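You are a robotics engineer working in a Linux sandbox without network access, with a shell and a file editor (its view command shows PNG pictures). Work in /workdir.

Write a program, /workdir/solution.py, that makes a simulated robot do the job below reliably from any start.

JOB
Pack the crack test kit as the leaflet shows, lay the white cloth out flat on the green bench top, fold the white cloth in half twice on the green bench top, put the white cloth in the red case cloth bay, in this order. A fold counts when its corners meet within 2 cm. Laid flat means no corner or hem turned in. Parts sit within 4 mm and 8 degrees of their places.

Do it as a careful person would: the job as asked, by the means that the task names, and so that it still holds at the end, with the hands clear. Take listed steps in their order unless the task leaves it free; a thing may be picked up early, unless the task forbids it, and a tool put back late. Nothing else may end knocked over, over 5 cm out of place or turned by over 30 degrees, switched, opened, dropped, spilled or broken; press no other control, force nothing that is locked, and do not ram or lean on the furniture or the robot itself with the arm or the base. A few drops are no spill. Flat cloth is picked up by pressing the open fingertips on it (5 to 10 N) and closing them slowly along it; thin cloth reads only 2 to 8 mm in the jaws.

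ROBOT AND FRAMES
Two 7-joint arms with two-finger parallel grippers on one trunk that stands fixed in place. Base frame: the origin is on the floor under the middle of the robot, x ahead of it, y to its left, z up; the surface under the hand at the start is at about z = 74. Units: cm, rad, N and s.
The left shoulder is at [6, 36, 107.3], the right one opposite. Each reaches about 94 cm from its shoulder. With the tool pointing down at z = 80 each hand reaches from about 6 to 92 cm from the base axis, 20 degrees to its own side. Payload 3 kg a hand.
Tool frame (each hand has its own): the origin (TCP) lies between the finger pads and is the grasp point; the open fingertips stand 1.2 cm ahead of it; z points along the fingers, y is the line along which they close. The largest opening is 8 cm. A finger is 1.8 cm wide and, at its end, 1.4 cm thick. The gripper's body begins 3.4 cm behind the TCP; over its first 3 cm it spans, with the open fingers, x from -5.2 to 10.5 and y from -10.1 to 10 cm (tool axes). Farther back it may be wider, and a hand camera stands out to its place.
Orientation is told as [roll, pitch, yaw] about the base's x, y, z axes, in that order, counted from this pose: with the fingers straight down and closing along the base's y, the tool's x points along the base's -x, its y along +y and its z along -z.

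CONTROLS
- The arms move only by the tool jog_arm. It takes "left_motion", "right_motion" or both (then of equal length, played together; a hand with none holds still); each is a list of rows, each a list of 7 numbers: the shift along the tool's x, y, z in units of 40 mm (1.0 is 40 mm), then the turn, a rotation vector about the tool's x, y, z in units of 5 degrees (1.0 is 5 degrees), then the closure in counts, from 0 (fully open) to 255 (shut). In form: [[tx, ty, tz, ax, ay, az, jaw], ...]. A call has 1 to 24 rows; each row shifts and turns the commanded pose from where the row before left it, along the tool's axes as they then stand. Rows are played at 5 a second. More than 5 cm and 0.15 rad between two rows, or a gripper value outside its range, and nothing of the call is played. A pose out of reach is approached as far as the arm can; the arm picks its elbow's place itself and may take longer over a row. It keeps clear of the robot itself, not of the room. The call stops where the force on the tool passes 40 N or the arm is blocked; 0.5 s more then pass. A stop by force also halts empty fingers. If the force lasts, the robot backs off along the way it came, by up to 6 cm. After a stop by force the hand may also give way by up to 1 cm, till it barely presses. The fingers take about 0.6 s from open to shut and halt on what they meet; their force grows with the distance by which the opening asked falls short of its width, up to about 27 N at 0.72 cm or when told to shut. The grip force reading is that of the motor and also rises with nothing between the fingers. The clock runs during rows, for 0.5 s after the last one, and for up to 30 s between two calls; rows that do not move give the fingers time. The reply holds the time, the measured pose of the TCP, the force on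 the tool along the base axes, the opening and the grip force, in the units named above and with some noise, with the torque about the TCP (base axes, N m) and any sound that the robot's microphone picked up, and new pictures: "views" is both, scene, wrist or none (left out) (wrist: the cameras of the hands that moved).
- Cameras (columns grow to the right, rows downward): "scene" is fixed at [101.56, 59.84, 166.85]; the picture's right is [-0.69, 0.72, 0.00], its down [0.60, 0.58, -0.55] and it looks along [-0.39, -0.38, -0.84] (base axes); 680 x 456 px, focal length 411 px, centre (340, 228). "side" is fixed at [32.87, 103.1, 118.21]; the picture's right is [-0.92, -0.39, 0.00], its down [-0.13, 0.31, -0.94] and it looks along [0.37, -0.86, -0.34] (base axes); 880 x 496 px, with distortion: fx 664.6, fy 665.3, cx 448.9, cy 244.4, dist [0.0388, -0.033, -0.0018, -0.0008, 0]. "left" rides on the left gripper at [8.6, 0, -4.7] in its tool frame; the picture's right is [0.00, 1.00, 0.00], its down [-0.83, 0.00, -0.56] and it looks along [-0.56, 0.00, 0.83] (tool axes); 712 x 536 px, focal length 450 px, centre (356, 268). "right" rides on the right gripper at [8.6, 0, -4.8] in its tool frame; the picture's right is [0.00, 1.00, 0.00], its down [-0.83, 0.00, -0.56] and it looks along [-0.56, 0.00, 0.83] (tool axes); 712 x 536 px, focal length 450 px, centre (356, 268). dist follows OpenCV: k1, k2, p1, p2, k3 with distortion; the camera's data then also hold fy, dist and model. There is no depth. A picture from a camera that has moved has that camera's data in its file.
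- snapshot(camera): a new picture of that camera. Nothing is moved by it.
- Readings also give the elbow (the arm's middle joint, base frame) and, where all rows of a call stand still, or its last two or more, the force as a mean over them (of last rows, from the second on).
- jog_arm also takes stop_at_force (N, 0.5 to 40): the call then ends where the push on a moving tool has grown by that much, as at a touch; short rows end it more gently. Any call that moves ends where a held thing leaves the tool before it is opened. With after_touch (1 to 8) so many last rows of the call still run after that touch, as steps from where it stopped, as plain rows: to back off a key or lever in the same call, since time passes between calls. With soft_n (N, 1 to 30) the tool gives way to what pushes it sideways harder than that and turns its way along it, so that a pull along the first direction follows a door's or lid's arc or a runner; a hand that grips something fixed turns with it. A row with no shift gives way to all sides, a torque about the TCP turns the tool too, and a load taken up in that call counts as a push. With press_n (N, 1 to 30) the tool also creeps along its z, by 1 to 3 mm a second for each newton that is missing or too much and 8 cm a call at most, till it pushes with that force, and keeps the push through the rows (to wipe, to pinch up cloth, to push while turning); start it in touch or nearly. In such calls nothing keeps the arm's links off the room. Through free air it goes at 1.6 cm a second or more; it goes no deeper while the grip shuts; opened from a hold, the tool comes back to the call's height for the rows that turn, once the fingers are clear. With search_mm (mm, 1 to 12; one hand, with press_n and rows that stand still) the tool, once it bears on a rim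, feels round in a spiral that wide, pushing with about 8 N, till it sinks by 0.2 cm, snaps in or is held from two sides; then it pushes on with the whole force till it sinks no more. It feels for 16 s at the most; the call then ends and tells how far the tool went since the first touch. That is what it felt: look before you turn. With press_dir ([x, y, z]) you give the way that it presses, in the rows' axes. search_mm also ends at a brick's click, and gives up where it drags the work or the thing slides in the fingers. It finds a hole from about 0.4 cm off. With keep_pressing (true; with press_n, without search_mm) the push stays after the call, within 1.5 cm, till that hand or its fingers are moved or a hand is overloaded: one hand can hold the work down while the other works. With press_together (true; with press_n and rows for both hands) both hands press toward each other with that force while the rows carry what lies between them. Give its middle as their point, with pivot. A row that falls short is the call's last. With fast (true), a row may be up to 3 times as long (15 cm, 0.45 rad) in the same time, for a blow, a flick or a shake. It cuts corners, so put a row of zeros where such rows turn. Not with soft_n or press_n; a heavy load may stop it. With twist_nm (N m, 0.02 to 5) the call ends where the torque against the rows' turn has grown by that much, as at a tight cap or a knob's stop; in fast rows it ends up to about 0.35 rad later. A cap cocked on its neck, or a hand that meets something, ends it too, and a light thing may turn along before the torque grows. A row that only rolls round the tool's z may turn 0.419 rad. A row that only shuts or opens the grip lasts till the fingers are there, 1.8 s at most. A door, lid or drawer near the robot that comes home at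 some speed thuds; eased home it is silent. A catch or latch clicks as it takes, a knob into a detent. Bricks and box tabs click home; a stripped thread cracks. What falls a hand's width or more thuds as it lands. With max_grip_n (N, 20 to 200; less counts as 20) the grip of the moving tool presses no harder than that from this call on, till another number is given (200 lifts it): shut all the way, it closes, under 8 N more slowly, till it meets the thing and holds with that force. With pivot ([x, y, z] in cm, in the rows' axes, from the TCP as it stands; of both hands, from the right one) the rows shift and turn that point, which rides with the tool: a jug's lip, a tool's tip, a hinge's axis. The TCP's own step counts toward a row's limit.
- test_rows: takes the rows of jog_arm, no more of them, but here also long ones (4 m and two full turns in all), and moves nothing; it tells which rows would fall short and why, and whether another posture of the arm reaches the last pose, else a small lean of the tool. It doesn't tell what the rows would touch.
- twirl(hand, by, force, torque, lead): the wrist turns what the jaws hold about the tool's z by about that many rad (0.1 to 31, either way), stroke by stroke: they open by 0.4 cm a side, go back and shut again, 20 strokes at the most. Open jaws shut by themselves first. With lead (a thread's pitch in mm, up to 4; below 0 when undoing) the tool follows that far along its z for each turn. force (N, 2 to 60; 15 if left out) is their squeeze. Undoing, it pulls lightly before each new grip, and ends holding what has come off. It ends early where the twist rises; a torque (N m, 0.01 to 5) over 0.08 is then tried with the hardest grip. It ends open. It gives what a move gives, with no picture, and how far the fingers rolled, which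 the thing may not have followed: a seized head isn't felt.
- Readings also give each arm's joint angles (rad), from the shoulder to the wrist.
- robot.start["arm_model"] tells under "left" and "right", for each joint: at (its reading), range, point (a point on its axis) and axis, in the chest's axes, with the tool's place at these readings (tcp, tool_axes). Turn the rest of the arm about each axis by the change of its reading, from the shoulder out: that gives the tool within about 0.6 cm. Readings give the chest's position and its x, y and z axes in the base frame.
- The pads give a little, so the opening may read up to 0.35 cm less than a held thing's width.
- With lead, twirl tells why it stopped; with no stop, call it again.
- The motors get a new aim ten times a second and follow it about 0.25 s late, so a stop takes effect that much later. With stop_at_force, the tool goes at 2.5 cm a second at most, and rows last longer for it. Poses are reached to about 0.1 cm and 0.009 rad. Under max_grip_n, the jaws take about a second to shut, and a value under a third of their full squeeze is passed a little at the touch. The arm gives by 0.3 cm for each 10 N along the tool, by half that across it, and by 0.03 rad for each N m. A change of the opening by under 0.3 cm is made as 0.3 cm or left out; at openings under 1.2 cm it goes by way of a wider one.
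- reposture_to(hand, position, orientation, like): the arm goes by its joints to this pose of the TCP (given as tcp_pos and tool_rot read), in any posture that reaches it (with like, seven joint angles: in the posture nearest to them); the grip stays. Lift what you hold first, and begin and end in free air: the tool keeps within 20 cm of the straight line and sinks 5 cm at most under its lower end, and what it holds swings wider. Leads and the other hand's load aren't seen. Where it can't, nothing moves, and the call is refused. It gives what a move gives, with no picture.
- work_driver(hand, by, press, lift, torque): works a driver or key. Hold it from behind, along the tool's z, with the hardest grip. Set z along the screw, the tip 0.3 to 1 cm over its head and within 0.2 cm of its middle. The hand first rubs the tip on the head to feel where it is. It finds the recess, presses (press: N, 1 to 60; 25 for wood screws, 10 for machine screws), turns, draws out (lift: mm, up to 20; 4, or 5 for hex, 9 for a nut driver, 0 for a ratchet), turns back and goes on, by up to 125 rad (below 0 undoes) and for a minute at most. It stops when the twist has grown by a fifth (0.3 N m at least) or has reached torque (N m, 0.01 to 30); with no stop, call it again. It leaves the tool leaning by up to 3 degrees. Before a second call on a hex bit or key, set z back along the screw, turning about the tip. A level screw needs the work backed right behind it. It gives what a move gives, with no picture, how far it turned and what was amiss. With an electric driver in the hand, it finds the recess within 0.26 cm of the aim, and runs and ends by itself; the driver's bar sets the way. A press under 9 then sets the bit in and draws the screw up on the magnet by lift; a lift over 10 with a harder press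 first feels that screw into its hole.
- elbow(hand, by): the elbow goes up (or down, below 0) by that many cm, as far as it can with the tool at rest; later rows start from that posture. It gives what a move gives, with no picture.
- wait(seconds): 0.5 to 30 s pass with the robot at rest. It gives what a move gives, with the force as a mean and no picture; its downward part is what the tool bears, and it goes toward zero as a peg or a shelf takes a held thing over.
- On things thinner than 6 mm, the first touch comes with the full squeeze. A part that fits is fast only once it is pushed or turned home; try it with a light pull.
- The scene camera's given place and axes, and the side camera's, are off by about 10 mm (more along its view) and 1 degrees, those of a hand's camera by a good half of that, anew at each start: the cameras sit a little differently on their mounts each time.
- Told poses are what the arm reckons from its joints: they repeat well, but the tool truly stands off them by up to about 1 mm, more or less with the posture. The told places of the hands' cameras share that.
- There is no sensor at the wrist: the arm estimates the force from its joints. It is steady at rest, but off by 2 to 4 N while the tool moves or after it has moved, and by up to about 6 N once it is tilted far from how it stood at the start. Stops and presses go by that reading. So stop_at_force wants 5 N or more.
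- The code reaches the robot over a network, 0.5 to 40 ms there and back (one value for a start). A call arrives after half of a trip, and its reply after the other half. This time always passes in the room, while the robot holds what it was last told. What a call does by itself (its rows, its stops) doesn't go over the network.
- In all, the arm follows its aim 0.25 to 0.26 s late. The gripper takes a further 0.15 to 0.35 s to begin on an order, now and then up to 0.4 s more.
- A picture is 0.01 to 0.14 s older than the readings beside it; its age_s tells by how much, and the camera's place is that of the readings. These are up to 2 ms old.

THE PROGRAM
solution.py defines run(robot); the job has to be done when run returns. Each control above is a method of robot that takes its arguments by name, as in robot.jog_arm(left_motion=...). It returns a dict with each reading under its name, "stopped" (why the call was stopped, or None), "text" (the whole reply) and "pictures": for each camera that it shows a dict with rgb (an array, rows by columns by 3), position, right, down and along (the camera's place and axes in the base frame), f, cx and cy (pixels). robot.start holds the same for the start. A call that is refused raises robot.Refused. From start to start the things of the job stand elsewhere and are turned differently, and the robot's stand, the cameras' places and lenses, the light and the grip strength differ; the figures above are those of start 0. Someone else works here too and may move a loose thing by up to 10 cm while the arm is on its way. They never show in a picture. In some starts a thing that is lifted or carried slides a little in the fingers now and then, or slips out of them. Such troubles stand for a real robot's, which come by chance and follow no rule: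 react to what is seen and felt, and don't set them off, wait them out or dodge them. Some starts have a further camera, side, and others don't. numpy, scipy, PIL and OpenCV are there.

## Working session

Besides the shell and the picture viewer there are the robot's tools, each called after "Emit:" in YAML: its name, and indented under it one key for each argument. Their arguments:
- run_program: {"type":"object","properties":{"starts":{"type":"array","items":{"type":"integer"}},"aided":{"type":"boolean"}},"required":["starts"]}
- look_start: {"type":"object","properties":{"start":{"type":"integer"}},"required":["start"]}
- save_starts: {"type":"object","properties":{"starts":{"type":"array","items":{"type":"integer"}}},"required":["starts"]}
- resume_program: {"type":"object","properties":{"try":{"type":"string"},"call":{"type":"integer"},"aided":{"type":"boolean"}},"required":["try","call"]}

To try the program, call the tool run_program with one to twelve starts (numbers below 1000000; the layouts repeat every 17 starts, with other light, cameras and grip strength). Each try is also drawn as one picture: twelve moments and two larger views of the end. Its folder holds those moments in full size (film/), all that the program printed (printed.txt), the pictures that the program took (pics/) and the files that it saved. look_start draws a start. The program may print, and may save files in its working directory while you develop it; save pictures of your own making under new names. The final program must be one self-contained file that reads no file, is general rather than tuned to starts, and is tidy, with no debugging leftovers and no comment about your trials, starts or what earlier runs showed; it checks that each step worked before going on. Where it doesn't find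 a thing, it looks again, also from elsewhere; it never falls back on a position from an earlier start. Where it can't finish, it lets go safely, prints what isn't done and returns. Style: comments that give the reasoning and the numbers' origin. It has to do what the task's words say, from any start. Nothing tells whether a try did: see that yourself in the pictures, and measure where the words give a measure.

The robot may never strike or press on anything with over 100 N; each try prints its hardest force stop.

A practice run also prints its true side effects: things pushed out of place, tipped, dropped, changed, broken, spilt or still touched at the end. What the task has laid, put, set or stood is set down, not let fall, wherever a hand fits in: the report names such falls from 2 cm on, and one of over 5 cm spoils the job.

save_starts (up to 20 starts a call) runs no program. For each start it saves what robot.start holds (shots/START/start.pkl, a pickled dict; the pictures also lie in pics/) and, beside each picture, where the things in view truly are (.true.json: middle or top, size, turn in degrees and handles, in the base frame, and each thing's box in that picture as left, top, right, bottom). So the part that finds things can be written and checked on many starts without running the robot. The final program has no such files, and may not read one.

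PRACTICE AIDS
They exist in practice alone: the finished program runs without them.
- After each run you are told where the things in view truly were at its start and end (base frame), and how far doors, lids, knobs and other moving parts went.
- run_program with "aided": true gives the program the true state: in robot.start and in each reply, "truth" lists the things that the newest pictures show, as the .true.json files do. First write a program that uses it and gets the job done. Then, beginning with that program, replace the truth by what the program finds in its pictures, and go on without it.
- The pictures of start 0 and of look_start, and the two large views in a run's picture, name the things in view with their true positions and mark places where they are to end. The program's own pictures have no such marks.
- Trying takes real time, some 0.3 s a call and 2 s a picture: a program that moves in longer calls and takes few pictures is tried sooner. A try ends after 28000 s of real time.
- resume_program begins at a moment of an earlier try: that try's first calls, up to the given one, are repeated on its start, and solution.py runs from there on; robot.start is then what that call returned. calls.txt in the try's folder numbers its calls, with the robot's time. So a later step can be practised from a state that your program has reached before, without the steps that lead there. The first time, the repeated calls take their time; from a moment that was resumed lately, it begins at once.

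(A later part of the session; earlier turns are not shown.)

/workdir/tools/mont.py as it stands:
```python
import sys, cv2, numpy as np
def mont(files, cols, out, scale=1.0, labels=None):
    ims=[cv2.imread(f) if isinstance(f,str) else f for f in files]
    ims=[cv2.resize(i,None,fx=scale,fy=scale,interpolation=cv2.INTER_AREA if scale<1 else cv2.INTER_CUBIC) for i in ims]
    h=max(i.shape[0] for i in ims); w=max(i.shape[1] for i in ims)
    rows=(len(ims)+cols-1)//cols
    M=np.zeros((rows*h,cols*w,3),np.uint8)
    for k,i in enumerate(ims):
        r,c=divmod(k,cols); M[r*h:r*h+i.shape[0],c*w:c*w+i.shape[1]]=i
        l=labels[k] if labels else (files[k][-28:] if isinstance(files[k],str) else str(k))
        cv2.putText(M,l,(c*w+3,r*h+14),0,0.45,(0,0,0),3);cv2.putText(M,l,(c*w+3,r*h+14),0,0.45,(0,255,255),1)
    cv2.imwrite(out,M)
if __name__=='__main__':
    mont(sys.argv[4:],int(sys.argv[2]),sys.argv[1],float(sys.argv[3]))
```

```bash
cd /workdir && ls -la . dev tools
```

```text
.:
total 64
drwxr-xr-x  9 agent agent  4096 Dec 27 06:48 .
drwxr-xr-x 22 root  root   4096 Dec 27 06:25 ..
drwxr-xr-x  2 agent agent  4096 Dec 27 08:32 dev
drwxr-xr-x  2 agent agent  4096 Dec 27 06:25 pics
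drwxr-xr-x 29 agent agent  4096 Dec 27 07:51 runs
drwxr-xr-x 19 agent agent  4096 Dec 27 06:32 shots
-rw-r--r--  1 agent agent 19017 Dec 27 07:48 solution.py
drwxr-xr-x  3 agent agent  4096 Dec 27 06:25 start0
drwxr-xr-x  2 agent agent  4096 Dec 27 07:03 tools
drwxr-xr-x  2 agent agent  4096 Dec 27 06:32 view

dev:
total 76
drwxr-xr-x 2 agent agent 4096 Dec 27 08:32 .
drwxr-xr-x 9 agent agent 4096 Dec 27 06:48 ..
-rw-r--r-- 1 agent agent 1813 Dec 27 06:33 base.py
-rw-r--r-- 1 agent agent  176 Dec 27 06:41 cal2_left.npy
-rw-r--r-- 1 agent agent  176 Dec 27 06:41 cal2_right.npy
-rw-r--r-- 1 agent agent 2521 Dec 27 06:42 geom.py
-rw-r--r-- 1 agent agent  683 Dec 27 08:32 logs.py
-rw-r--r-- 1 agent agent 5637 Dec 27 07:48 m1_motion.py
-rw-r--r-- 1 agent agent 6026 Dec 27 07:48 m2_room.py
-rw-r--r-- 1 agent agent 1969 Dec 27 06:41 offcal.py
-rw-r--r-- 1 agent agent  147 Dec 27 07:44 t1.py
-rw-r--r-- 1 agent agent  720 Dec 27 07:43 t_log.py
-rw-r--r-- 1 agent agent 2399 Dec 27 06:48 t_pack.py
-rw-r--r-- 1 agent agent 6487 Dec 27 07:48 t_pack2.py
-rw-r--r-- 1 agent agent 2387 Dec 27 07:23 t_util.py
-rw-r--r-- 1 agent agent  956 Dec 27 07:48 test_plan.py

tools:
total 16
drwxr-xr-x 2 agent agent 4096 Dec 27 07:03 .
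drwxr-xr-x 9 agent agent 4096 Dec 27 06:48 ..
-rw-r--r-- 1 agent agent  186 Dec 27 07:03 last.sh
-rw-r--r-- 1 agent agent  835 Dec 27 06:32 mont.py
```

```bash
cd /workdir && cat dev/m1_motion.py dev/m2_room.py
```

```text
import math
from dataclasses import dataclass, replace

import cv2
import numpy as np
from scipy import ndimage
from scipy.optimize import least_squares
from scipy.spatial.transform import Rotation

BENCH_Z = 74.0
HANDS = ("left", "right")
SHOULDER = {"left": np.array([6.0, 36.0, 107.3]), "right": np.array([6.0, -36.0, 107.3])}
TOOL_DOWN = np.diag([-1.0, 1.0, -1.0])
UP = np.array([0.0, 0.0, 1.0])
FINGERTIP = 1.2


class Unfinished(Exception):
    """A step cannot be completed."""


def unit(v):
    v = np.asarray(v, float)
    return v / np.maximum(np.linalg.norm(v, axis=-1, keepdims=True), 1e-9)


def heading(angle):
    return np.array([math.cos(angle), math.sin(angle)])


def wrap(angle, period=2 * math.pi):
    return (angle + period / 2) % period - period / 2


def at(xy, z):
    return np.array([xy[0], xy[1], z], float)


def turn_z(angle):
    c, s = math.cos(angle), math.sin(angle)
    return np.array([[c, -s, 0.0], [s, c, 0.0], [0.0, 0.0, 1.0]])


@dataclass(frozen=True)
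class Pose:
    """A tool pose: place of the TCP, heading, forward tilt of the fingers, sideways roll, opening."""
    p: np.ndarray
    yaw: float = 0.0
    tilt: float = 0.0
    roll: float = 0.0
    gap: float = 8.0

    @property
    def axes(self):
        angles = np.stack(np.broadcast_arrays(self.roll, -self.tilt, self.yaw), -1)
        return Rotation.from_euler("xyz", angles).as_matrix() @ TOOL_DOWN

    def but(self, **changes):
        return replace(self, **changes)

    def moved(self, by):
        return replace(self, p=self.p + by)

    def at_height(self, z):
        return replace(self, p=at(self.p, z))

    def toward(self, other, share):
        return Pose(*(a + (b - a) * share for a, b in zip(
            (self.p, self.yaw, self.tilt, self.roll, self.gap),
            (other.p, other.yaw, other.tilt, other.roll, other.gap))))


class Arms:
    def __init__(self, robot):
        self.robot = robot
        self.reply = robot.start
        self.aim = {}
        for hand in HANDS:
            self.aim[hand] = Pose(np.zeros(3))
            gap = 0.0 if self.reply[hand + "_grip_force"] > 5 else min(8.0, self.width(hand) + 0.02)
            self.aim[hand] = self.measured(hand).but(gap=gap)

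    def width(self, hand):
        return self.reply[hand + "_width"]

    def force(self, hand):
        return np.array(self.reply.get(hand + "_mean force", self.reply[hand + "_wrist_force"]), float)

    def measured(self, hand):
        roll, pitch, yaw = self.reply[hand + "_tool_rot"]
        aim = self.aim[hand]
        return Pose(np.array(self.reply[hand + "_tcp_pos"], float), aim.yaw + wrap(yaw - aim.yaw), -pitch, roll, aim.gap)

    def _steps(self, paths, step, turn):
        now = {hand: self.aim[hand] for hand in paths}
        steps = []
        for goals in zip(*paths.values()):
            goals = dict(zip(paths, goals))
            count = 1
            for hand, goal in goals.items():
                a = now[hand]
                angle = math.hypot(abs(goal.yaw - a.yaw) + abs(goal.roll - a.roll), goal.tilt - a.tilt)
                count = max(count, math.ceil(np.linalg.norm(goal.p - a.p) / step - 1e-6), math.ceil(angle / turn))
            steps += [{hand: now[hand].toward(goals[hand], i / count) for hand in goals} for i in range(1, count + 1)]
            now = goals
        return steps

    def _rows(self, hand, steps):
        rows, before = [], self.aim[hand]
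        for poses in steps:
            pose, axes = poses[hand], before.axes
            turn = Rotation.from_matrix(axes.T @ pose.axes).as_rotvec(degrees=True)
            closure = min(255.0, max(0.0, 255 * (1 - pose.gap / 8)))
            rows.append([float(v) for v in (*(axes.T @ (pose.p - before.p) / 4), *(turn / 5), closure)])
            before = pose
        return rows

    def _follow(self, hand, now):
        """Where the arm fell short or crept, later rows count from where it is. Errors under 0.25 cm
        and 0.013 rad are only the joints' friction, and the command itself is still the aim."""
        aim = self.aim[hand]
        if np.linalg.norm(aim.p - now.p) > 0.25:
            aim = aim.but(p=now.p)
        if Rotation.from_matrix(aim.axes.T @ now.axes).magnitude() > 0.013:
            aim = now.but(p=aim.p)
        self.aim[hand] = aim

    def play(self, paths, step=4.0, turn=0.13, **options):
        """Moves the hands through their lists of poses, in step. Returns why it stopped, or None."""
        steps = self._steps(paths, step, turn)
        for first in range(0, len(steps), 24):
            chunk = steps[first:first + 24]
            lines = {hand: [self.aim[hand]] + [poses[hand] for poses in chunk] for hand in paths}
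            self.reply = self.robot.jog_arm(**{hand + "_motion": self._rows(hand, chunk) for hand in paths}, **options)
            stopped = self.reply["stopped"]
            for hand, line in lines.items():
                self.aim[hand] = line[-1]
                now = self.measured(hand)
                if stopped:
                    fine = [a.toward(b, s) for a, b in zip(line, line[1:]) for s in np.linspace(0, 1, 11)]
                    self.aim[hand] = min(fine, key=lambda q: np.linalg.norm(q.p - now.p) + 5 * abs(q.yaw - now.yaw) + 5 * abs(q.tilt - now.tilt))
                self._follow(hand, now)
            if stopped:
                return stopped
        return None

    def move(self, hand, *poses, **options):
        return self.play({hand: list(poses)}, **options)

    def set_gap(self, hand, gap, **options):
        self.aim[hand] = self.aim[hand].but(gap=gap)
        return self.move(hand, self.aim[hand], **options)


# ---------------------------------------------------------------- reach and clearance

@dataclass(frozen=True)
class Column:
    """An obstacle that stands on the bench: a box with rounded corners, up to the height top."""
    middle: np.ndarray
    top: float
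    half: tuple = (0.0, 0.0)
    radius: float = 0.0
    yaw: float = 0.0

    def distance(self, points):
        local = np.abs((points[..., :2] - self.middle) @ turn_z(self.yaw)[:2, :2]) - self.half
        beside = np.linalg.norm(np.maximum(local, 0), axis=-1) + np.minimum(local.max(-1), 0) - self.radius
        above = points[..., 2] - self.top
        return np.hypot(np.maximum(beside, 0), np.maximum(above, 0)) + np.minimum(np.maximum(beside, above), 0)


def lattice(*axes):
    return np.stack(np.meshgrid(*axes, indexing="ij"), -1).reshape(-1, len(axes))


# The rigid part of the hand in the tool frame: body, connector, camera with its bracket.
HAND_POINTS = np.vstack([lattice([-1.7, 1.7], np.linspace(-10.3, 10.3, 11), [-3.4]),
                         lattice([-2.4, 2.4], np.linspace(-10.3, 10.3, 11), [-5.5, -9.5]),
                         lattice([-3.2, 3.2], np.linspace(-10.0, 10.0, 7), [-13.0]),
                         lattice([-5.2, -3.6], [-1.5, 0.0, 1.5], [-4.0, -6.3, -8.6]),
                         lattice([7.4, 9.2, 11.1], [-2.1, 0.0, 2.1], [-4.7, -6.7, -8.8]),
                         lattice([4.8], [-2.0, 2.0], [-7.0])])


def finger_points(gap):
    section = np.array([[0.0, 1.2], [1.4, 1.2], [1.4, -0.3], [2.0, -1.5], [2.6, -2.7]])
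    return np.array([[x, side * (gap / 2 + y), z] for x in (-0.9, 0.9) for side in (-1, 1) for y, z in section])


def dot(a, b):
    return (a * b).sum(-1)


class Postures:
    """How an arm stands, elbow up, for each of a list of tool poses (link lengths from arm_model)."""

    def __init__(self, hand, poses):
        p, yaw, tilt, roll = (np.array(v) for v in zip(*((q.p, q.yaw, q.tilt, q.roll) for q in poses)))
        self.p, self.axes, self.gap = p, Pose(p, yaw, tilt, roll).axes, max(q.gap for q in poses)
        fingers = self.axes[..., 2]
        flange = p - 20.7 * fingers
        wrist = flange + 8.8 * unit(SHOULDER[hand] - flange)
        for _ in range(3):
            span = np.linalg.norm(wrist - SHOULDER[hand], axis=-1)
            line = unit(wrist - SHOULDER[hand])
            left = unit(np.cross(UP, line))
            # Upper arm (32.7) and forearm (39.3) form a triangle; the forearm's axis is 0.21 rad steeper.
            drop = np.arccos(np.clip((39.3 ** 2 + span ** 2 - 32.7 ** 2) / (78.6 * span), -1, 1))[:, None] + 0.21
            forearm = np.cos(drop) * line - np.sin(drop) * np.cross(line, left)
            hinge = np.cross(forearm, fingers)
            # The wrist's hinge is square to forearm and fingers. It stays level when they are in line.
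            level = np.abs(dot(fingers, left)) < 0.15
            across = unit(np.where(level[:, None], left - dot(left, fingers)[:, None] * fingers, hinge))
            wrist = flange - 8.8 * np.cross(fingers, across)
        twist = yaw + wrap(np.arctan2(-dot(across, self.axes[..., 0]), dot(across, self.axes[..., 1])) - yaw)
        twist *= 1 if hand == "left" else -1
        bend = np.arctan2(dot(hinge, across), dot(forearm, fingers))
        # Margins in cm (a rad counts 10): elbow stretched or folded, the last joint's ends, wrist bent
        # too far either way, and a hinge that stands on end.
        self.spare = np.min([71.3 - span, span - 27.0, 10 * (1.9 - twist), 10 * (twist + 3.45), 10 * (2.25 - bend),
                             10 * (bend - np.where(level, -0.3, 0.3)), 10 * dot(across, left) - 2], axis=0)
        # Balls that cover the wrist, its housing (13 cm to the arm's left) and the forearm.
        back, side, self.radii = np.array([(0, 0, 5.6), (0, 4, 5.3), (0, 8.5, 5.0), (7, 8, 4.2), (14, 7, 4.0),
                                           (20, 3, 5.5), (27, 0, 6.0)]).T
        self.balls = wrist[:, None] - back[:, None] * forearm[:, None] + side[:, None] * across[:, None]

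    def clearance(self, columns, load=None):
        """The least distance of the arm, and of a load's points (tool frame), from the obstacles.
        These are solid down to the bench, so a clear pose can also be reached straight from above."""
        local = np.vstack([HAND_POINTS, finger_points(self.gap)] + ([] if load is None else [load]))
        points = np.concatenate([self.p[:, None] + local @ self.axes.transpose(0, 2, 1), self.balls], 1)
        radii = np.r_[np.zeros(len(local)), self.radii]
        over_bench = points[:, :len(HAND_POINTS), 2].min(1) - BENCH_Z
        return np.min([over_bench] + [(column.distance(points) - radii).min(1) for column in columns], axis=0)


def between(a, b):
    count = math.ceil(max(np.linalg.norm(b.p - a.p) / 2.0, abs(b.yaw - a.yaw) / 0.2, abs(b.tilt - a.tilt) / 0.2, 1))
    return [a.toward(b, i / count) for i in range(count + 1)]


def route(hand, start, goal, columns, load=None, margin=1.5):
    """Up, across and down: the lowest way that clears everything by the margin."""
    options = []
    for z in np.arange(min(start.p[2], goal.p[2]), max(start.p[2], goal.p[2], 120.0) + 1, 1.5):
        ends = [q.at_height(max(z, q.p[2])) for q in (start, goal)]
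        options.append((Postures(hand, between(*ends)).clearance(columns, load).min(), ends))
        if options[-1][0] >= margin:
            break
    return max(options, key=lambda option: option[0])[1] + [goal]


CAMERA_PLACE = np.array([8.6, 0.0, -4.75])
CAMERA_AXIS = np.array([-0.556, 0.0, 0.831])
CAMERA_SLANT = 0.59


def looking(hand, xy, distance, yaw):
    """The pose from which the hand's camera sees xy in its middle, as steeply as the arm allows."""
    poses = [Pose(np.zeros(3), yaw, slant - CAMERA_SLANT) for slant in sorted(np.arange(-0.4, 0.91, 0.05), key=abs)]
    poses = [q.but(p=at(xy, BENCH_Z) - q.axes @ (CAMERA_PLACE + distance * CAMERA_AXIS)) for q in poses]
    return poses[np.argmax(np.minimum(Postures(hand, poses).spare, 1.0))]
```

```bash
cd /workdir && cat dev/t_pack2.py dev/t_log.py dev/logs.py dev/t1.py
```

```text
@dataclass(frozen=True)
class Kind:
    name: str
    height: float
    radius: float
    grip: float
    width: float
    place: tuple
    rim: float
    length: float = 0.0

KINDS = [Kind('blue cleaner can', 15, 2.6, 13.3, 4.9, (11.87, 10.4), 78), Kind('red dye can', 15, 2.6, 13.3, 4.9, (11.87, .9), 78),
         Kind('white developer can', 15, 2.6, 13.3, 4.9, (11.87, -8.6), 78), Kind('inspection torch', 11.2, 1.6, 9.7, 2.4, (4.07, -11.42), 76.4),
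         Kind('stand magnifier', 4.6, 1.85, 3.7, 2.9, (-2.13, -11.42), 76.4), Kind('brass block brush', 4, 1.3, 3.6, 2.6, (-10.92, -11.42), 76.4, 8)]

def column(k, p, yaw):
    return Column(np.array(p[:2]), p[2] + k.height, (4, 1.3), 0, yaw) if k.length else Column(np.array(p[:2]), p[2] + k.height, radius=k.radius)

def case_columns(c):
    return ([Column(c + [s * 16.35, 0], 78.8, (.15, 15.5)) for s in (-1, 1)] + [Column(c + [0, s * 15.35], 78.8, (16.5, .15)) for s in (-1, 1)]
            + [Column(c + [11.8, 0], 78, (4.6, 15.3)), Column(c + [-4.6, -11.4], 76.4, (11.7, 3.9))])

def leaflet_columns(m):
    return [Column(m + [k * 1.35, 0], 74 + (k + 1) * 5.3, (9.65 - k * 1.35, 21)) for k in range(5)]

def load_points(k, g, foot, yaw):
    if k.length: P = lattice([-4, 0, 4], [-1.3, 1.3], [0]) @ turn_z(yaw).T
    else: P = np.array([at(k.radius * heading(a), 0) for a in np.arange(8) * math.pi / 4])
    return (foot + P - g.p) @ g.axes

def plan(h, k, foot, yaw0, c, others, spot=None):
    az = math.atan2(*(foot - SHOULDER[h])[1::-1]); best = []
    home = at(c + k.place, 74.4) if spot is None else at(spot, 74)
    for tilt in sorted(np.arange(-3, 7) * .15, key=abs):
        if best and abs(tilt) * 2 > best[0][0]: break
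        def side(p, yaws, gap, lift):
            Q = [Pose(p + UP * k.grip, y, tilt, gap=gap) for y in yaws]; P = Postures(h, Q); cl = P.clearance(others)
            ok = (P.spare > 0) & (Postures(h, [q.moved(UP * lift) for q in Q]).spare > 0) & (P.clearance(case_columns(c)) > .15) & (cl > .3)
            return [(3 * max(0, 2 - d) ** 2 + .3 * abs(q.yaw - az), q) for q, d, o in zip(Q, cl, ok) if o]
        grid = np.arange(-4.1, 4.1, .2)
        a = side(foot, [yaw0 + n * math.pi for n in range(-2, 3)] if k.length else grid, k.width + 1.6, 12)
        b = side(home, [0, -math.pi] if k.length and spot is None else grid, k.width + .8, 12)
        best += [(ca + cb + .3 * abs(qa.yaw - qb.yaw) + 2 * abs(tilt) + (tilt < 0) * .3, qa, qb) for ca, qa in a for cb, qb in b]
        best.sort(key=lambda o: o[0]); best = best[:1]
    return best[0] if best else None

class Truth:
    def __init__(s, robot):
        s.r = robot; s.T = {t['name']: t for t in robot.start['truth']}
    def look(s, cam):
        r = s.r.snapshot(camera=cam); s.seen = {t['name']: t for t in r['truth']}; s.T.update(s.seen)
    def part(s, k):
        t = s.T[k.name]; return np.array(t['centre']) - UP * k.height / 2, wrap(math.radians(t['yaw'] + 90), math.pi)

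def pack(robot, A, W):
    h = 'left'
    A.play({'left': [A.aim[h].at_height(112), looking(h, (50, 26), 48, 0)], 'right': [A.aim['right'].at_height(110), Pose(np.array([36., -52, 108]))]}); W.look(h)
    c = np.array(W.T['red case']['centre'][:2]); c = np.round((c - [.5, 0]) / 5) * 5 + [.5, 0]
    for off, d, yaw in [((4, -2), 38, 1.2), ((4, -2), 38, -.2), ((4, -4), 38, -1.6), ((10, -6), 40, -3.0), ((15, -32), 48, -3.3), ((-8, -32), 48, -3.1), ((0, -32), 48, -1.5)]:
        A.move(h, looking(h, c + off, d, yaw), turn=.145); W.look(h)
    leaf = leaflet_columns(np.array(W.T['test kit leaflet']['centre'][:2]))
    for k in KINDS:
        for attempt in range(4):
            W.look(h); W.look('scene')
            foot, yaw0 = W.part(k)
            others = leaf + [column(o, *W.part(o)) for o in KINDS if o != k]
            if abs(foot[2] - 74) > .6: print('!! not upright', W.T[k.name]); return c, leaf
            pl = plan(h, k, foot, yaw0, c, others)
            if not pl: print('!! no plan', k.name); return c, leaf
            cost, g, q = pl; print(k.name, 't', A.reply['t'], 'cost %.2f' % cost, g.p.round(1), 'yaw %.2f %.2f tilt %.2f' % (g.yaw, q.yaw, g.tilt))
            cols = others + case_columns(c); hov = g.moved(UP * 6).but(gap=8)
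            A.move(h, *route(h, A.aim[h], hov, cols + [column(k, foot, yaw0)], margin=3)); W.look(h)
            if np.linalg.norm(W.part(k)[0] - foot) > .3: print('!! moved', foot, W.part(k)[0]); continue
            if A.move(h, g.moved(UP * 4), g, step=1.5, stop_at_force=8): A.move(h, hov); continue
            W.look(h)
            if np.linalg.norm(W.part(k)[0] - foot) > .3: print('!! moved late', foot, W.part(k)[0]); A.move(h, hov); continue
            A.set_gap(h, 0); m = A.measured(h); local = m.axes.T @ (foot - m.p); local[1] = (m.axes.T @ (-UP * k.grip))[1]
            load = load_points(k, g, foot, yaw0); g = g.but(gap=0); q = q.but(gap=0); qh = q.at_height(k.rim + .4 + k.grip)
            if A.move(h, g.moved(UP * 2), step=1): W.look(h); A.set_gap(h, 8); A.move(h, hov); continue
            W.look(h); print('   lifted', W.part(k)[0].round(2), A.width(h))
            way = route(h, A.aim[h], qh.moved(UP * 1.2), cols, load); print('   carry foot z %.1f' % (way[0].p[2] - k.grip))
            if A.move(h, *way, step=3) or A.width(h) < 1:
                W.look(h); A.set_gap(h, 8); A.move(h, A.aim[h].at_height(105)); W.look(h); print('!! lost', W.T[k.name]); continue
            A.move(h, qh, step=1)
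            for i in range(4):
                m = A.measured(h); e = c + k.place - (m.p + m.axes @ local)[:2]
                if np.linalg.norm(e) < 0.06: break
                A.move(h, A.aim[h].moved(at(e * .7, 0)))
            W.look(h); m = A.measured(h); print('   hover', i, (W.part(k)[0] - (m.p + m.axes @ local)).round(2), A.width(h))
            A.move(h, A.aim[h].at_height(74.1 + k.grip), step=0.25, stop_at_force=6); left = A.measured(h).p[2] - 74.4 - k.grip; print('   left %.2f' % left)
            if left > .5:
                W.look(h); A.move(h, A.aim[h], A.aim[h], press_n=10, search_mm=4, press_dir=[float(v) for v in A.aim[h].axes.T @ -UP]); print('   search', A.measured(h).p[2] - 74.4 - k.grip, A.reply['text'][-200:])
            A.set_gap(h, k.width + .8); A.move(h, A.aim[h].moved(UP * 6), step=2); W.look(h); print('   put', (W.part(k)[0] - at(c + k.place, 74.4)).round(2))
            A.move(h, *route(h, A.aim[h], looking(h, c + [3, -26], 42, -1.3), cols + [column(k, *W.part(k))], margin=3))
            break
    return c, leaf


import pickle
class Logged:
    def __init__(s, robot):
        s._r = robot; s.start = robot.start; s.Refused = robot.Refused; s.log = []; s.add('start', {}, robot.start)
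    def add(s, name, k, r):
        e = {a: b for a, b in r.items() if a != 'pictures'}
        e['pictures'] = {c: {a: b for a, b in p.items() if a != 'rgb'} for c, p in (r.get('pictures') or {}).items()}
        s.log.append((name, k, e))
        if r.get('stopped'): print('  [%d] t=%s STOP %s' % (len(s.log) - 1, r.get('t'), r['stopped'][:160]))
    def __getattr__(s, name):
        def f(**k):
            r = getattr(s._r, name)(**k); s.add(name, k, r); return r
        return f
    def save(s): pickle.dump(s.log, open('log.pkl', 'wb'))
import pickle,glob,cv2,numpy as np,os
def load(run):
    L=pickle.load(open(f'/workdir/runs/{run}/log.pkl','rb'))
    F=sorted(glob.glob(f'/workdir/runs/{run}/pics/*.png'),key=lambda f:int(os.path.basename(f).split('_')[0]))
    F0=[f for f in F if os.path.basename(f).startswith('000_')]; F=[f for f in F if f not in F0]
    for i,(n,k,e) in enumerate(L):
        for c,p in e['pictures'].items():
            if i==0: p['file']=([f for f in F0 if f.endswith(f'_{c}.png')]+[None])[0]
            else:
                j=next(j for j,f in enumerate(F) if f.endswith(f'_{c}.png')); p['file']=F.pop(j)
    return L
def pic(p): return dict(p,rgb=cv2.imread(p['file'])[...,::-1].copy())

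def run(robot):
    robot = Logged(robot)
    try:
        A = Arms(robot); W = Truth(robot); pack(robot, A, W)
    finally:
        robot.save()
```

```bash
cd /workdir && cat dev/geom.py dev/offcal.py dev/t_util.py; ls runs; ls runs/012_start17/pics | head -120 | tr '\n' ' '
```

```text
import sys; sys.path.insert(0,'/workdir/dev')
from offcal import *
from scipy.ndimage import map_coordinates
from mont import mont
def proj(pic,c,P):
    o,C=cam(pic,c); Q=(P-o)@C
    return pic['f']*Q[:,:2]/Q[:,2:]+[pic['cx']-.5,pic['cy']-.5]
def snap(pic,uv,n,reach):
    im=pic.setdefault('f32',cv2.GaussianBlur(pic['rgb'].astype('f4'),(0,0),0.7))
    s=np.arange(-reach-1,reach+1.01,0.25)
    X=(uv[:,None]+n[:,None]*s[None,:,None]).astype('f4')
    p=cv2.remap(im,X[...,0],X[...,1],cv2.INTER_CUBIC)
    g=np.linalg.norm(p[:,4:]-p[:,:-4],axis=2); s=s[2:-2]
    k=g[:,1:-1].argmax(1)+1; i=np.arange(len(k))
    a,b,c=g[i,k-1],g[i,k],g[i,k+1]
    d=s[k]+0.25*0.5*(a-c)/np.minimum(a-2*b+c,-1e-6)
    ok=(b>6)&(b>=a)&(b>=c)&(uv[:,0]>6)&(uv[:,0]<705)&(uv[:,1]>6)&(uv[:,1]<529)&~((uv[:,1]>395)&((uv[:,0]<185)|(uv[:,0]>515)))
    return uv+n*d[:,None],ok
def circ(x,y,z,r,n=60):
    a=np.arange(n)*2*np.pi/n
    return np.c_[x+r*np.cos(a),y+r*np.sin(a),z+0*a],np.c_[-np.sin(a),np.cos(a),0*a]
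def rect(x,y,z,a,b,m=0.2):
    P=[];T=[]
    for s in(-1,1):
        for t in np.linspace(-1,1,14): 
            P.append((x+s*a,y+t*(b-m),z));T.append((0,1,0)); P.append((x+t*(a-m),y+s*b,z));T.append((1,0,0))
    return np.array(P),np.array(T,float)
def model(g):
    px,py,dy,r,z,tx,ta,tb,z2,x1,y1,r1,x2,r2,x3,a3,b3=g
    L=[circ(px,py+k*dy,z,r) for k in(-1,0,1)]+[rect(tx,py+k*dy,z,ta,tb) for k in(-1,0,1)]+[circ(x1,y1,z2,r1),circ(x2,y1,z2,r2),rect(x3,y1,z2,a3,b3)]
    return np.vstack([l[0] for l in L]),np.vstack([l[1] for l in L])
if __name__=='__main__':
    V=[S[i][3] for i in range(8)]
    x=np.r_[np.load('dev/cal2_left.npy'),67.35,30.9,9.5,2.7,78,63.5,.6,2.25,76.4,59.55,18.6,1.68,53.4,1.92,44.6,4.1,1.4]
    for reach in(3,2,1.5,1.5):
        P,T=model(x[6:]); O=[]
        for v in V:
            uv=proj(v,x[:6],P); t=proj(v,x[:6],P+.01*T)-uv; n=np.c_[-t[:,1],t[:,0]]/np.linalg.norm(t,axis=1)[:,None]
            q,ok=snap(v,uv,n,reach); O.append((q,n,ok))
        def res(x):
            P,_=model(x[6:]); return np.concatenate([((proj(v,x[:6],P)-q)*n).sum(1)[ok] for v,(q,n,ok) in zip(V,O)])
        x=least_squares(res,x,loss='cauchy',f_scale=0.5).x
        r=res(x); print(len(r),np.median(abs(r)),x[:3],np.degrees(x[3:6]))
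    print(dict(zip('px,py,dy,r,z,tx,ta,tb,z2,x1,y1,r1,x2,r2,x3,a3,b3'.split(','),np.round(x[6:],3).tolist())))
    P,_=model(x[6:])
    for v,(q,n,ok) in zip(V,O):
        r=((proj(v,x[:6],P)-q)*n).sum(1)[ok]; s=np.linalg.lstsq(n[ok],np.clip(r,-1.5,1.5),rcond=None)[0]; print(ok.sum(),s)
import pickle,sys,numpy as np,cv2
sys.path.insert(0,'/workdir/dev'); sys.path.insert(0,'/workdir/tools')
from base import *
from scipy.optimize import least_squares
S=pickle.load(open('/workdir/runs/003_start2/shots.pkl','rb'))
def cam(pic,c):
    C=np.array([pic['right'],pic['down'],pic['along']]).T
    return pic['position']+C@c[:3], C@Rot.from_rotvec(c[3:]).as_matrix()
def ortho(pic,c,z,x0,x1,y0,y1,k):
    o,C=cam(pic,c)
    X,Y=np.meshgrid(np.arange(x0,x1,1/k),np.arange(y0,y1,1/k),indexing='ij')
    P=(np.stack([X,Y,0*X+z],-1)-o)@C
    return cv2.remap(pic['rgb'],(pic['f']*P[...,0]/P[...,2]+pic['cx']-.5).astype('f4'),(pic['f']*P[...,1]/P[...,2]+pic['cy']-.5).astype('f4'),cv2.INTER_CUBIC)
if __name__=='__main__':
  for h in('left','right'):
    V=[s[3] for s in S if s[0]==h]
    sift=cv2.SIFT_create(contrastThreshold=0.015)
    m=np.full((536,712),255,np.uint8); m[395:,:190]=0; m[395:,515:]=0
    F=[sift.detectAndCompute(cv2.cvtColor(v['rgb'],cv2.COLOR_RGB2GRAY),m) for v in V]
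    M=[]
    for i in range(len(V)):
        for j in range(i):
            for a,b in cv2.BFMatcher().knnMatch(F[i][1],F[j][1],k=2):
                if a.distance<0.75*b.distance: M.append((i,j,*F[i][0][a.queryIdx].pt,*F[j][0][a.trainIdx].pt))
    M=np.array(M); I=M[:,0].astype(int);J=M[:,1].astype(int)
    def res(c):
        cs=[cam(v,c) for v in V]; O=np.array([x[0] for x in cs]);C=np.array([x[1] for x in cs])
        def ray(I,uv): 
            d=np.einsum('nij,nj->ni',C[I],np.c_[(uv+0.25-[356,268])/450.5,np.ones(len(I))]); return d/np.linalg.norm(d,axis=1)[:,None]
        a,b=ray(I,M[:,2:4]),ray(J,M[:,4:6]); n=np.cross(a,b); n/=np.linalg.norm(n,axis=1)[:,None]
        return (n*(O[I]-O[J])).sum(1)
    c=np.zeros(6)
    for fs in(0.5,0.15,0.05): c=least_squares(res,c,loss='cauchy',f_scale=fs,x_scale=[1,1,1,.02,.02,.02]).x
    r=res(c); print(h,len(r),(abs(r)<0.1).sum(),np.median(abs(r)),c[:3],np.degrees(c[3:]))
    np.save(f'/workdir/dev/cal2_{h}.npy',c)

def pr(A, tag, h='right'):
    l = A.reply; print(tag, l['t'], l[h+'_tcp_pos'], l[h+'_tool_rot'], l[h+'_wrist_force'], l[h+'_width'], l[h+'_grip_force'], (l['stopped'] or '')[:70])

def cloth(A, cam, tag=''):
    r = A.robot.snapshot(camera=cam)
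    for t in r['truth']:
        if t['name'] == 'white cloth':
            print('  cloth', tag, cam, t['own_corners'], t['lies_open'], t['top_z']); A.C = np.array(t['own_corners']); return A.C
    print('  cloth not seen', cam)

def over(xy, dist=42, yaw=0.0, lean=0.0):
    q = Pose(np.zeros(3), yaw, lean - 0.59); R = q.axes
    return q.but(p=at(xy, 74) - dist * R @ np.array([-.56, 0, .83]) - R @ np.array([8.6, 0, -4.7]))

def pinch(A, h, xy, yaw, gap=3.0, tilt=0.0, n=6, press=7):
    g = Pose(at(xy, 77.0), yaw, tilt, gap=gap)
    A.move(h, g.at_height(max(84, min(A.aim[h].p[2], 90))), g.at_height(79)); A.move(h, g.at_height(74.6), step=0.4, stop_at_force=6); pr(A, 'touch', h)
    g = A.aim[h]
    A.move(h, g, g, *[g.but(gap=gap * (1 - i / n)) for i in range(1, n + 1)], g.but(gap=0), g.but(gap=0), press_n=press); pr(A, 'pinch', h)

H = math.pi / 2
def both(A, l, r, **k):
    A.play({'left': l, 'right': r}, **k); pr(A, 'L', 'left'); pr(A, 'R')

def pinch2(A, l, r, press=7):
    both(A, [l.at_height(min(A.aim['left'].p[2], 92)), l.at_height(78)], [r.at_height(min(A.aim['right'].p[2], 92)), r.at_height(78)])
    A.play({'left': [l.at_height(75.7)], 'right': [r.at_height(75.7)]}, step=0.8)
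    seq = lambda g: [g, g, g] + [g.but(gap=w) for w in np.arange(g.gap - .5, 1.2, -.5)] + [g.but(gap=0)] * 5
    both(A, seq(A.aim['left']), seq(A.aim['right']), press_n=press)

def lean(q, fwd):
    """pose q leaned forward (about base y) by fwd"""
    R = Rotation.from_rotvec([0, -fwd, 0]).as_matrix() @ q.axes @ TOOL_DOWN
    r, p, y = Rotation.from_matrix(R).as_euler('xyz')
    return q.but(yaw=q.yaw + wrap(y - q.yaw), tilt=-p, roll=r)

def grab(A, poses, press=7, dw=0.35):
    A.play({h: [g.at_height(min(A.aim[h].p[2], 90)), g.at_height(77.5)] for h, g in poses.items()})
    A.play({h: [g.at_height(75.5)] for h, g in poses.items()}, step=.7)
    def seq(g):
        ws = [g.gap] * 3 + list(np.linspace(g.gap - dw, 1.2, 9)) + [0] * 6
        return [g.but(gap=w, p=g.p + [0.004 * (i % 2), 0, 0]) for i, w in enumerate(ws)]
    A.play({h: seq(A.aim[h]) for h in poses}, press_n=press)
    for h in poses: pr(A, 'grab', h)
002_start2
003_start2
004_start2
005_start2
006_start2
007_start2
008_start2
009_start2
010_start2
011_start0
011_start1
011_start3
011_start5
011_start6
011_start7
012_start17
012_start18
012_start20
012_start21
012_start22
012_start24
012_start25
012_start26
012_start27
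012_start28
012_start30
012_start31
000_left.json 000_left.png 000_right.json 000_right.png 000_scene.json 000_scene.png 000_side.json 000_side.png 002_left.json 002_left.png 005_left.json 005_left.png 007_left.json 007_left.png 010_left.json 010_left.png 012_left.json 012_left.png 014_left.json 014_left.png 017_left.json 017_left.png 019_left.json 019_left.png 020_left.json 020_left.png 021_scene.json 021_scene.png 023_left.json 023_left.png 026_left.json 026_left.png 029_left.json 029_left.png 038_left.json 038_left.png 043_left.json 043_left.png 046_left.json 046_left.png 047_scene.json 047_scene.png 049_left.json 049_left.png 052_left.json 052_left.png 055_left.json 055_left.png 061_left.json 061_left.png 066_left.json 066_left.png 069_left.json 069_left.png 070_scene.json 070_scene.png 072_left.json 072_left.png 075_left.json 075_left.png 078_left.json 078_left.png 083_left.json 083_left.png 088_left.json 088_left.png 091_left.json 091_left.png 092_scene.json 092_scene.png 094_left.json 094_left.png 097_left.json 097_left.png 100_left.json 100_left.png 106_left.json 106_left.png 111_left.json 111_left.png 113_left.json 113_left.png 114_scene.json 114_scene.png 116_left.json 116_left.png 119_left.json 119_left.png 122_left.json 122_left.png 129_left.json 129_left.png 134_left.json 134_left.png 136_left.json 136_left.png 137_scene.json 137_scene.png 140_left.json 140_left.png 143_left.json 143_left.png 146_left.json 146_left.png 154_left.json 154_left.png 158_left.json 158_left.png 
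```

View /workdir/start0/pics/000_scene.png

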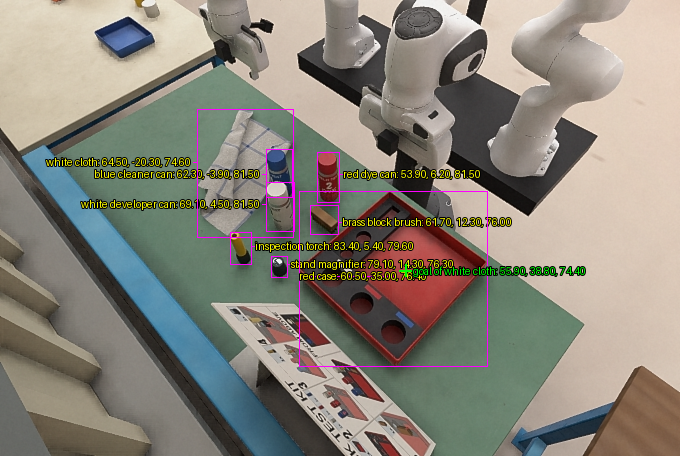

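```bash
cd /workdir && ls runs/010_start2/pics runs/011_start1/pics | tr '\n' ' '; cat runs/010_start2/printed.txt | head -60
```

```text
runs/010_start2/pics: 125_side.json 125_side.png 127_side.json 127_side.png 132_right.json 132_right.png 138_left.json 138_left.png 139_right.json 139_right.png  runs/011_start1/pics: 000_left.json 000_left.png 000_right.json 000_right.png 000_scene.json 000_scene.png 000_side.json 000_side.png 003_right.json 003_right.png 008_right.json 008_right.png 013_right.json 013_right.png 017_scene.json 017_scene.png 022_right.json 022_right.png 027_right.json 027_right.png 033_right.json 033_right.png L 170.2 [30.1, -0.42, 113.99] [-0.003, 0.004, -1.567] [0.1, 0.1, 0.6] 0.29 20.3 
R 170.2 [29.97, -27.55, 113.99] [0.0, 0.0, 1.567] [1.1, -0.6, -0.1] 0.19 20.0 
L 171.3 [30.09, -0.41, 104.97] [-0.003, 0.002, -1.567] [-0.4, -1.1, 0.8] 0.29 20.4 
R 171.3 [29.92, -27.57, 105.02] [0.0, -0.002, 1.569] [-0.7, 1.1, 1.4] 0.19 20.5 
  cloth  side [[32.2, -3.4, 102.4], [29.8, -26.0, 103.7], [29.8, -29.6, 70.6], [34.2, 1.6, 67.8]] 0.11 105.1
L 173.7 [46.07, -0.38, 103.01] [-0.003, 0.004, -1.567] [-0.9, -0.2, 1.3] 0.29 20.4 
R 173.7 [45.98, -27.56, 103.01] [0.0, 0.0, 1.569] [-1.2, -0.1, 0.6] 0.19 19.7 
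  cloth  side [[48.4, -3.2, 100.7], [45.9, -26.0, 101.7], [33.1, -30.0, 72.6], [34.2, 0.5, 69.0]] 0.33 103.2
L 176.7 [69.97, -0.26, 78.01] [-0.003, 0.0, -1.569] [-0.3, -0.7, 1.8] 0.29 20.2 
R 176.7 [69.99, -27.63, 78.11] [-0.001, -0.002, 1.567] [-0.4, -1.5, 1.1] 0.19 20.1 
L 177.8 [70.08, -0.2, 78.01] [-0.003, 0.001, -1.569] [0.0, -0.7, 0.5] 2.98 0.0 
R 177.8 [70.01, -27.65, 77.98] [-0.001, -0.002, 1.567] [-1.0, -1.5, 0.7] 2.98 0.1 
L 182.1 [41.99, 20.04, 100.12] [0.007, 0.0, -0.801] [-1.3, -0.4, 0.8] 7.96 0.0 
R 182.1 [59.4, -14.11, 107.43] [-0.009, 0.588, -0.009] [0.5, -2.4, 0.8] 7.98 0.1 
  cloth  right [[72.1, -3.7, 74.1], [73.7, -26.3, 74.1], [38.3, -30.2, 74.1], [35.7, 1.0, 74.2]] 0.86 75.8
grab 195.7 [37.88, -0.94, 75.44] [0.001, 0.0, -0.78] [-0.5, -1.4, 6.4] 0.0 15.5 
grab 195.7 [40.38, -28.18, 75.37] [-0.002, 0.0, 0.785] [-2.2, -0.6, 16.7] 0.29 3.0 
L 197.0 [37.85, -0.87, 78.7] [0.001, 0.002, -0.78] [-0.3, -0.5, 0.7] 0.0 15.9 
R 197.0 [40.34, -28.16, 78.91] [0.0, 0.0, 0.784] [-1.7, -1.2, 1.1] 0.29 3.1 
  cloth  left [[71.2, -2.9, 74.1], [72.6, -26.6, 74.1], [38.6, -30.5, 78.8], [34.7, -0.6, 74.2]] 0.82 78.8
```

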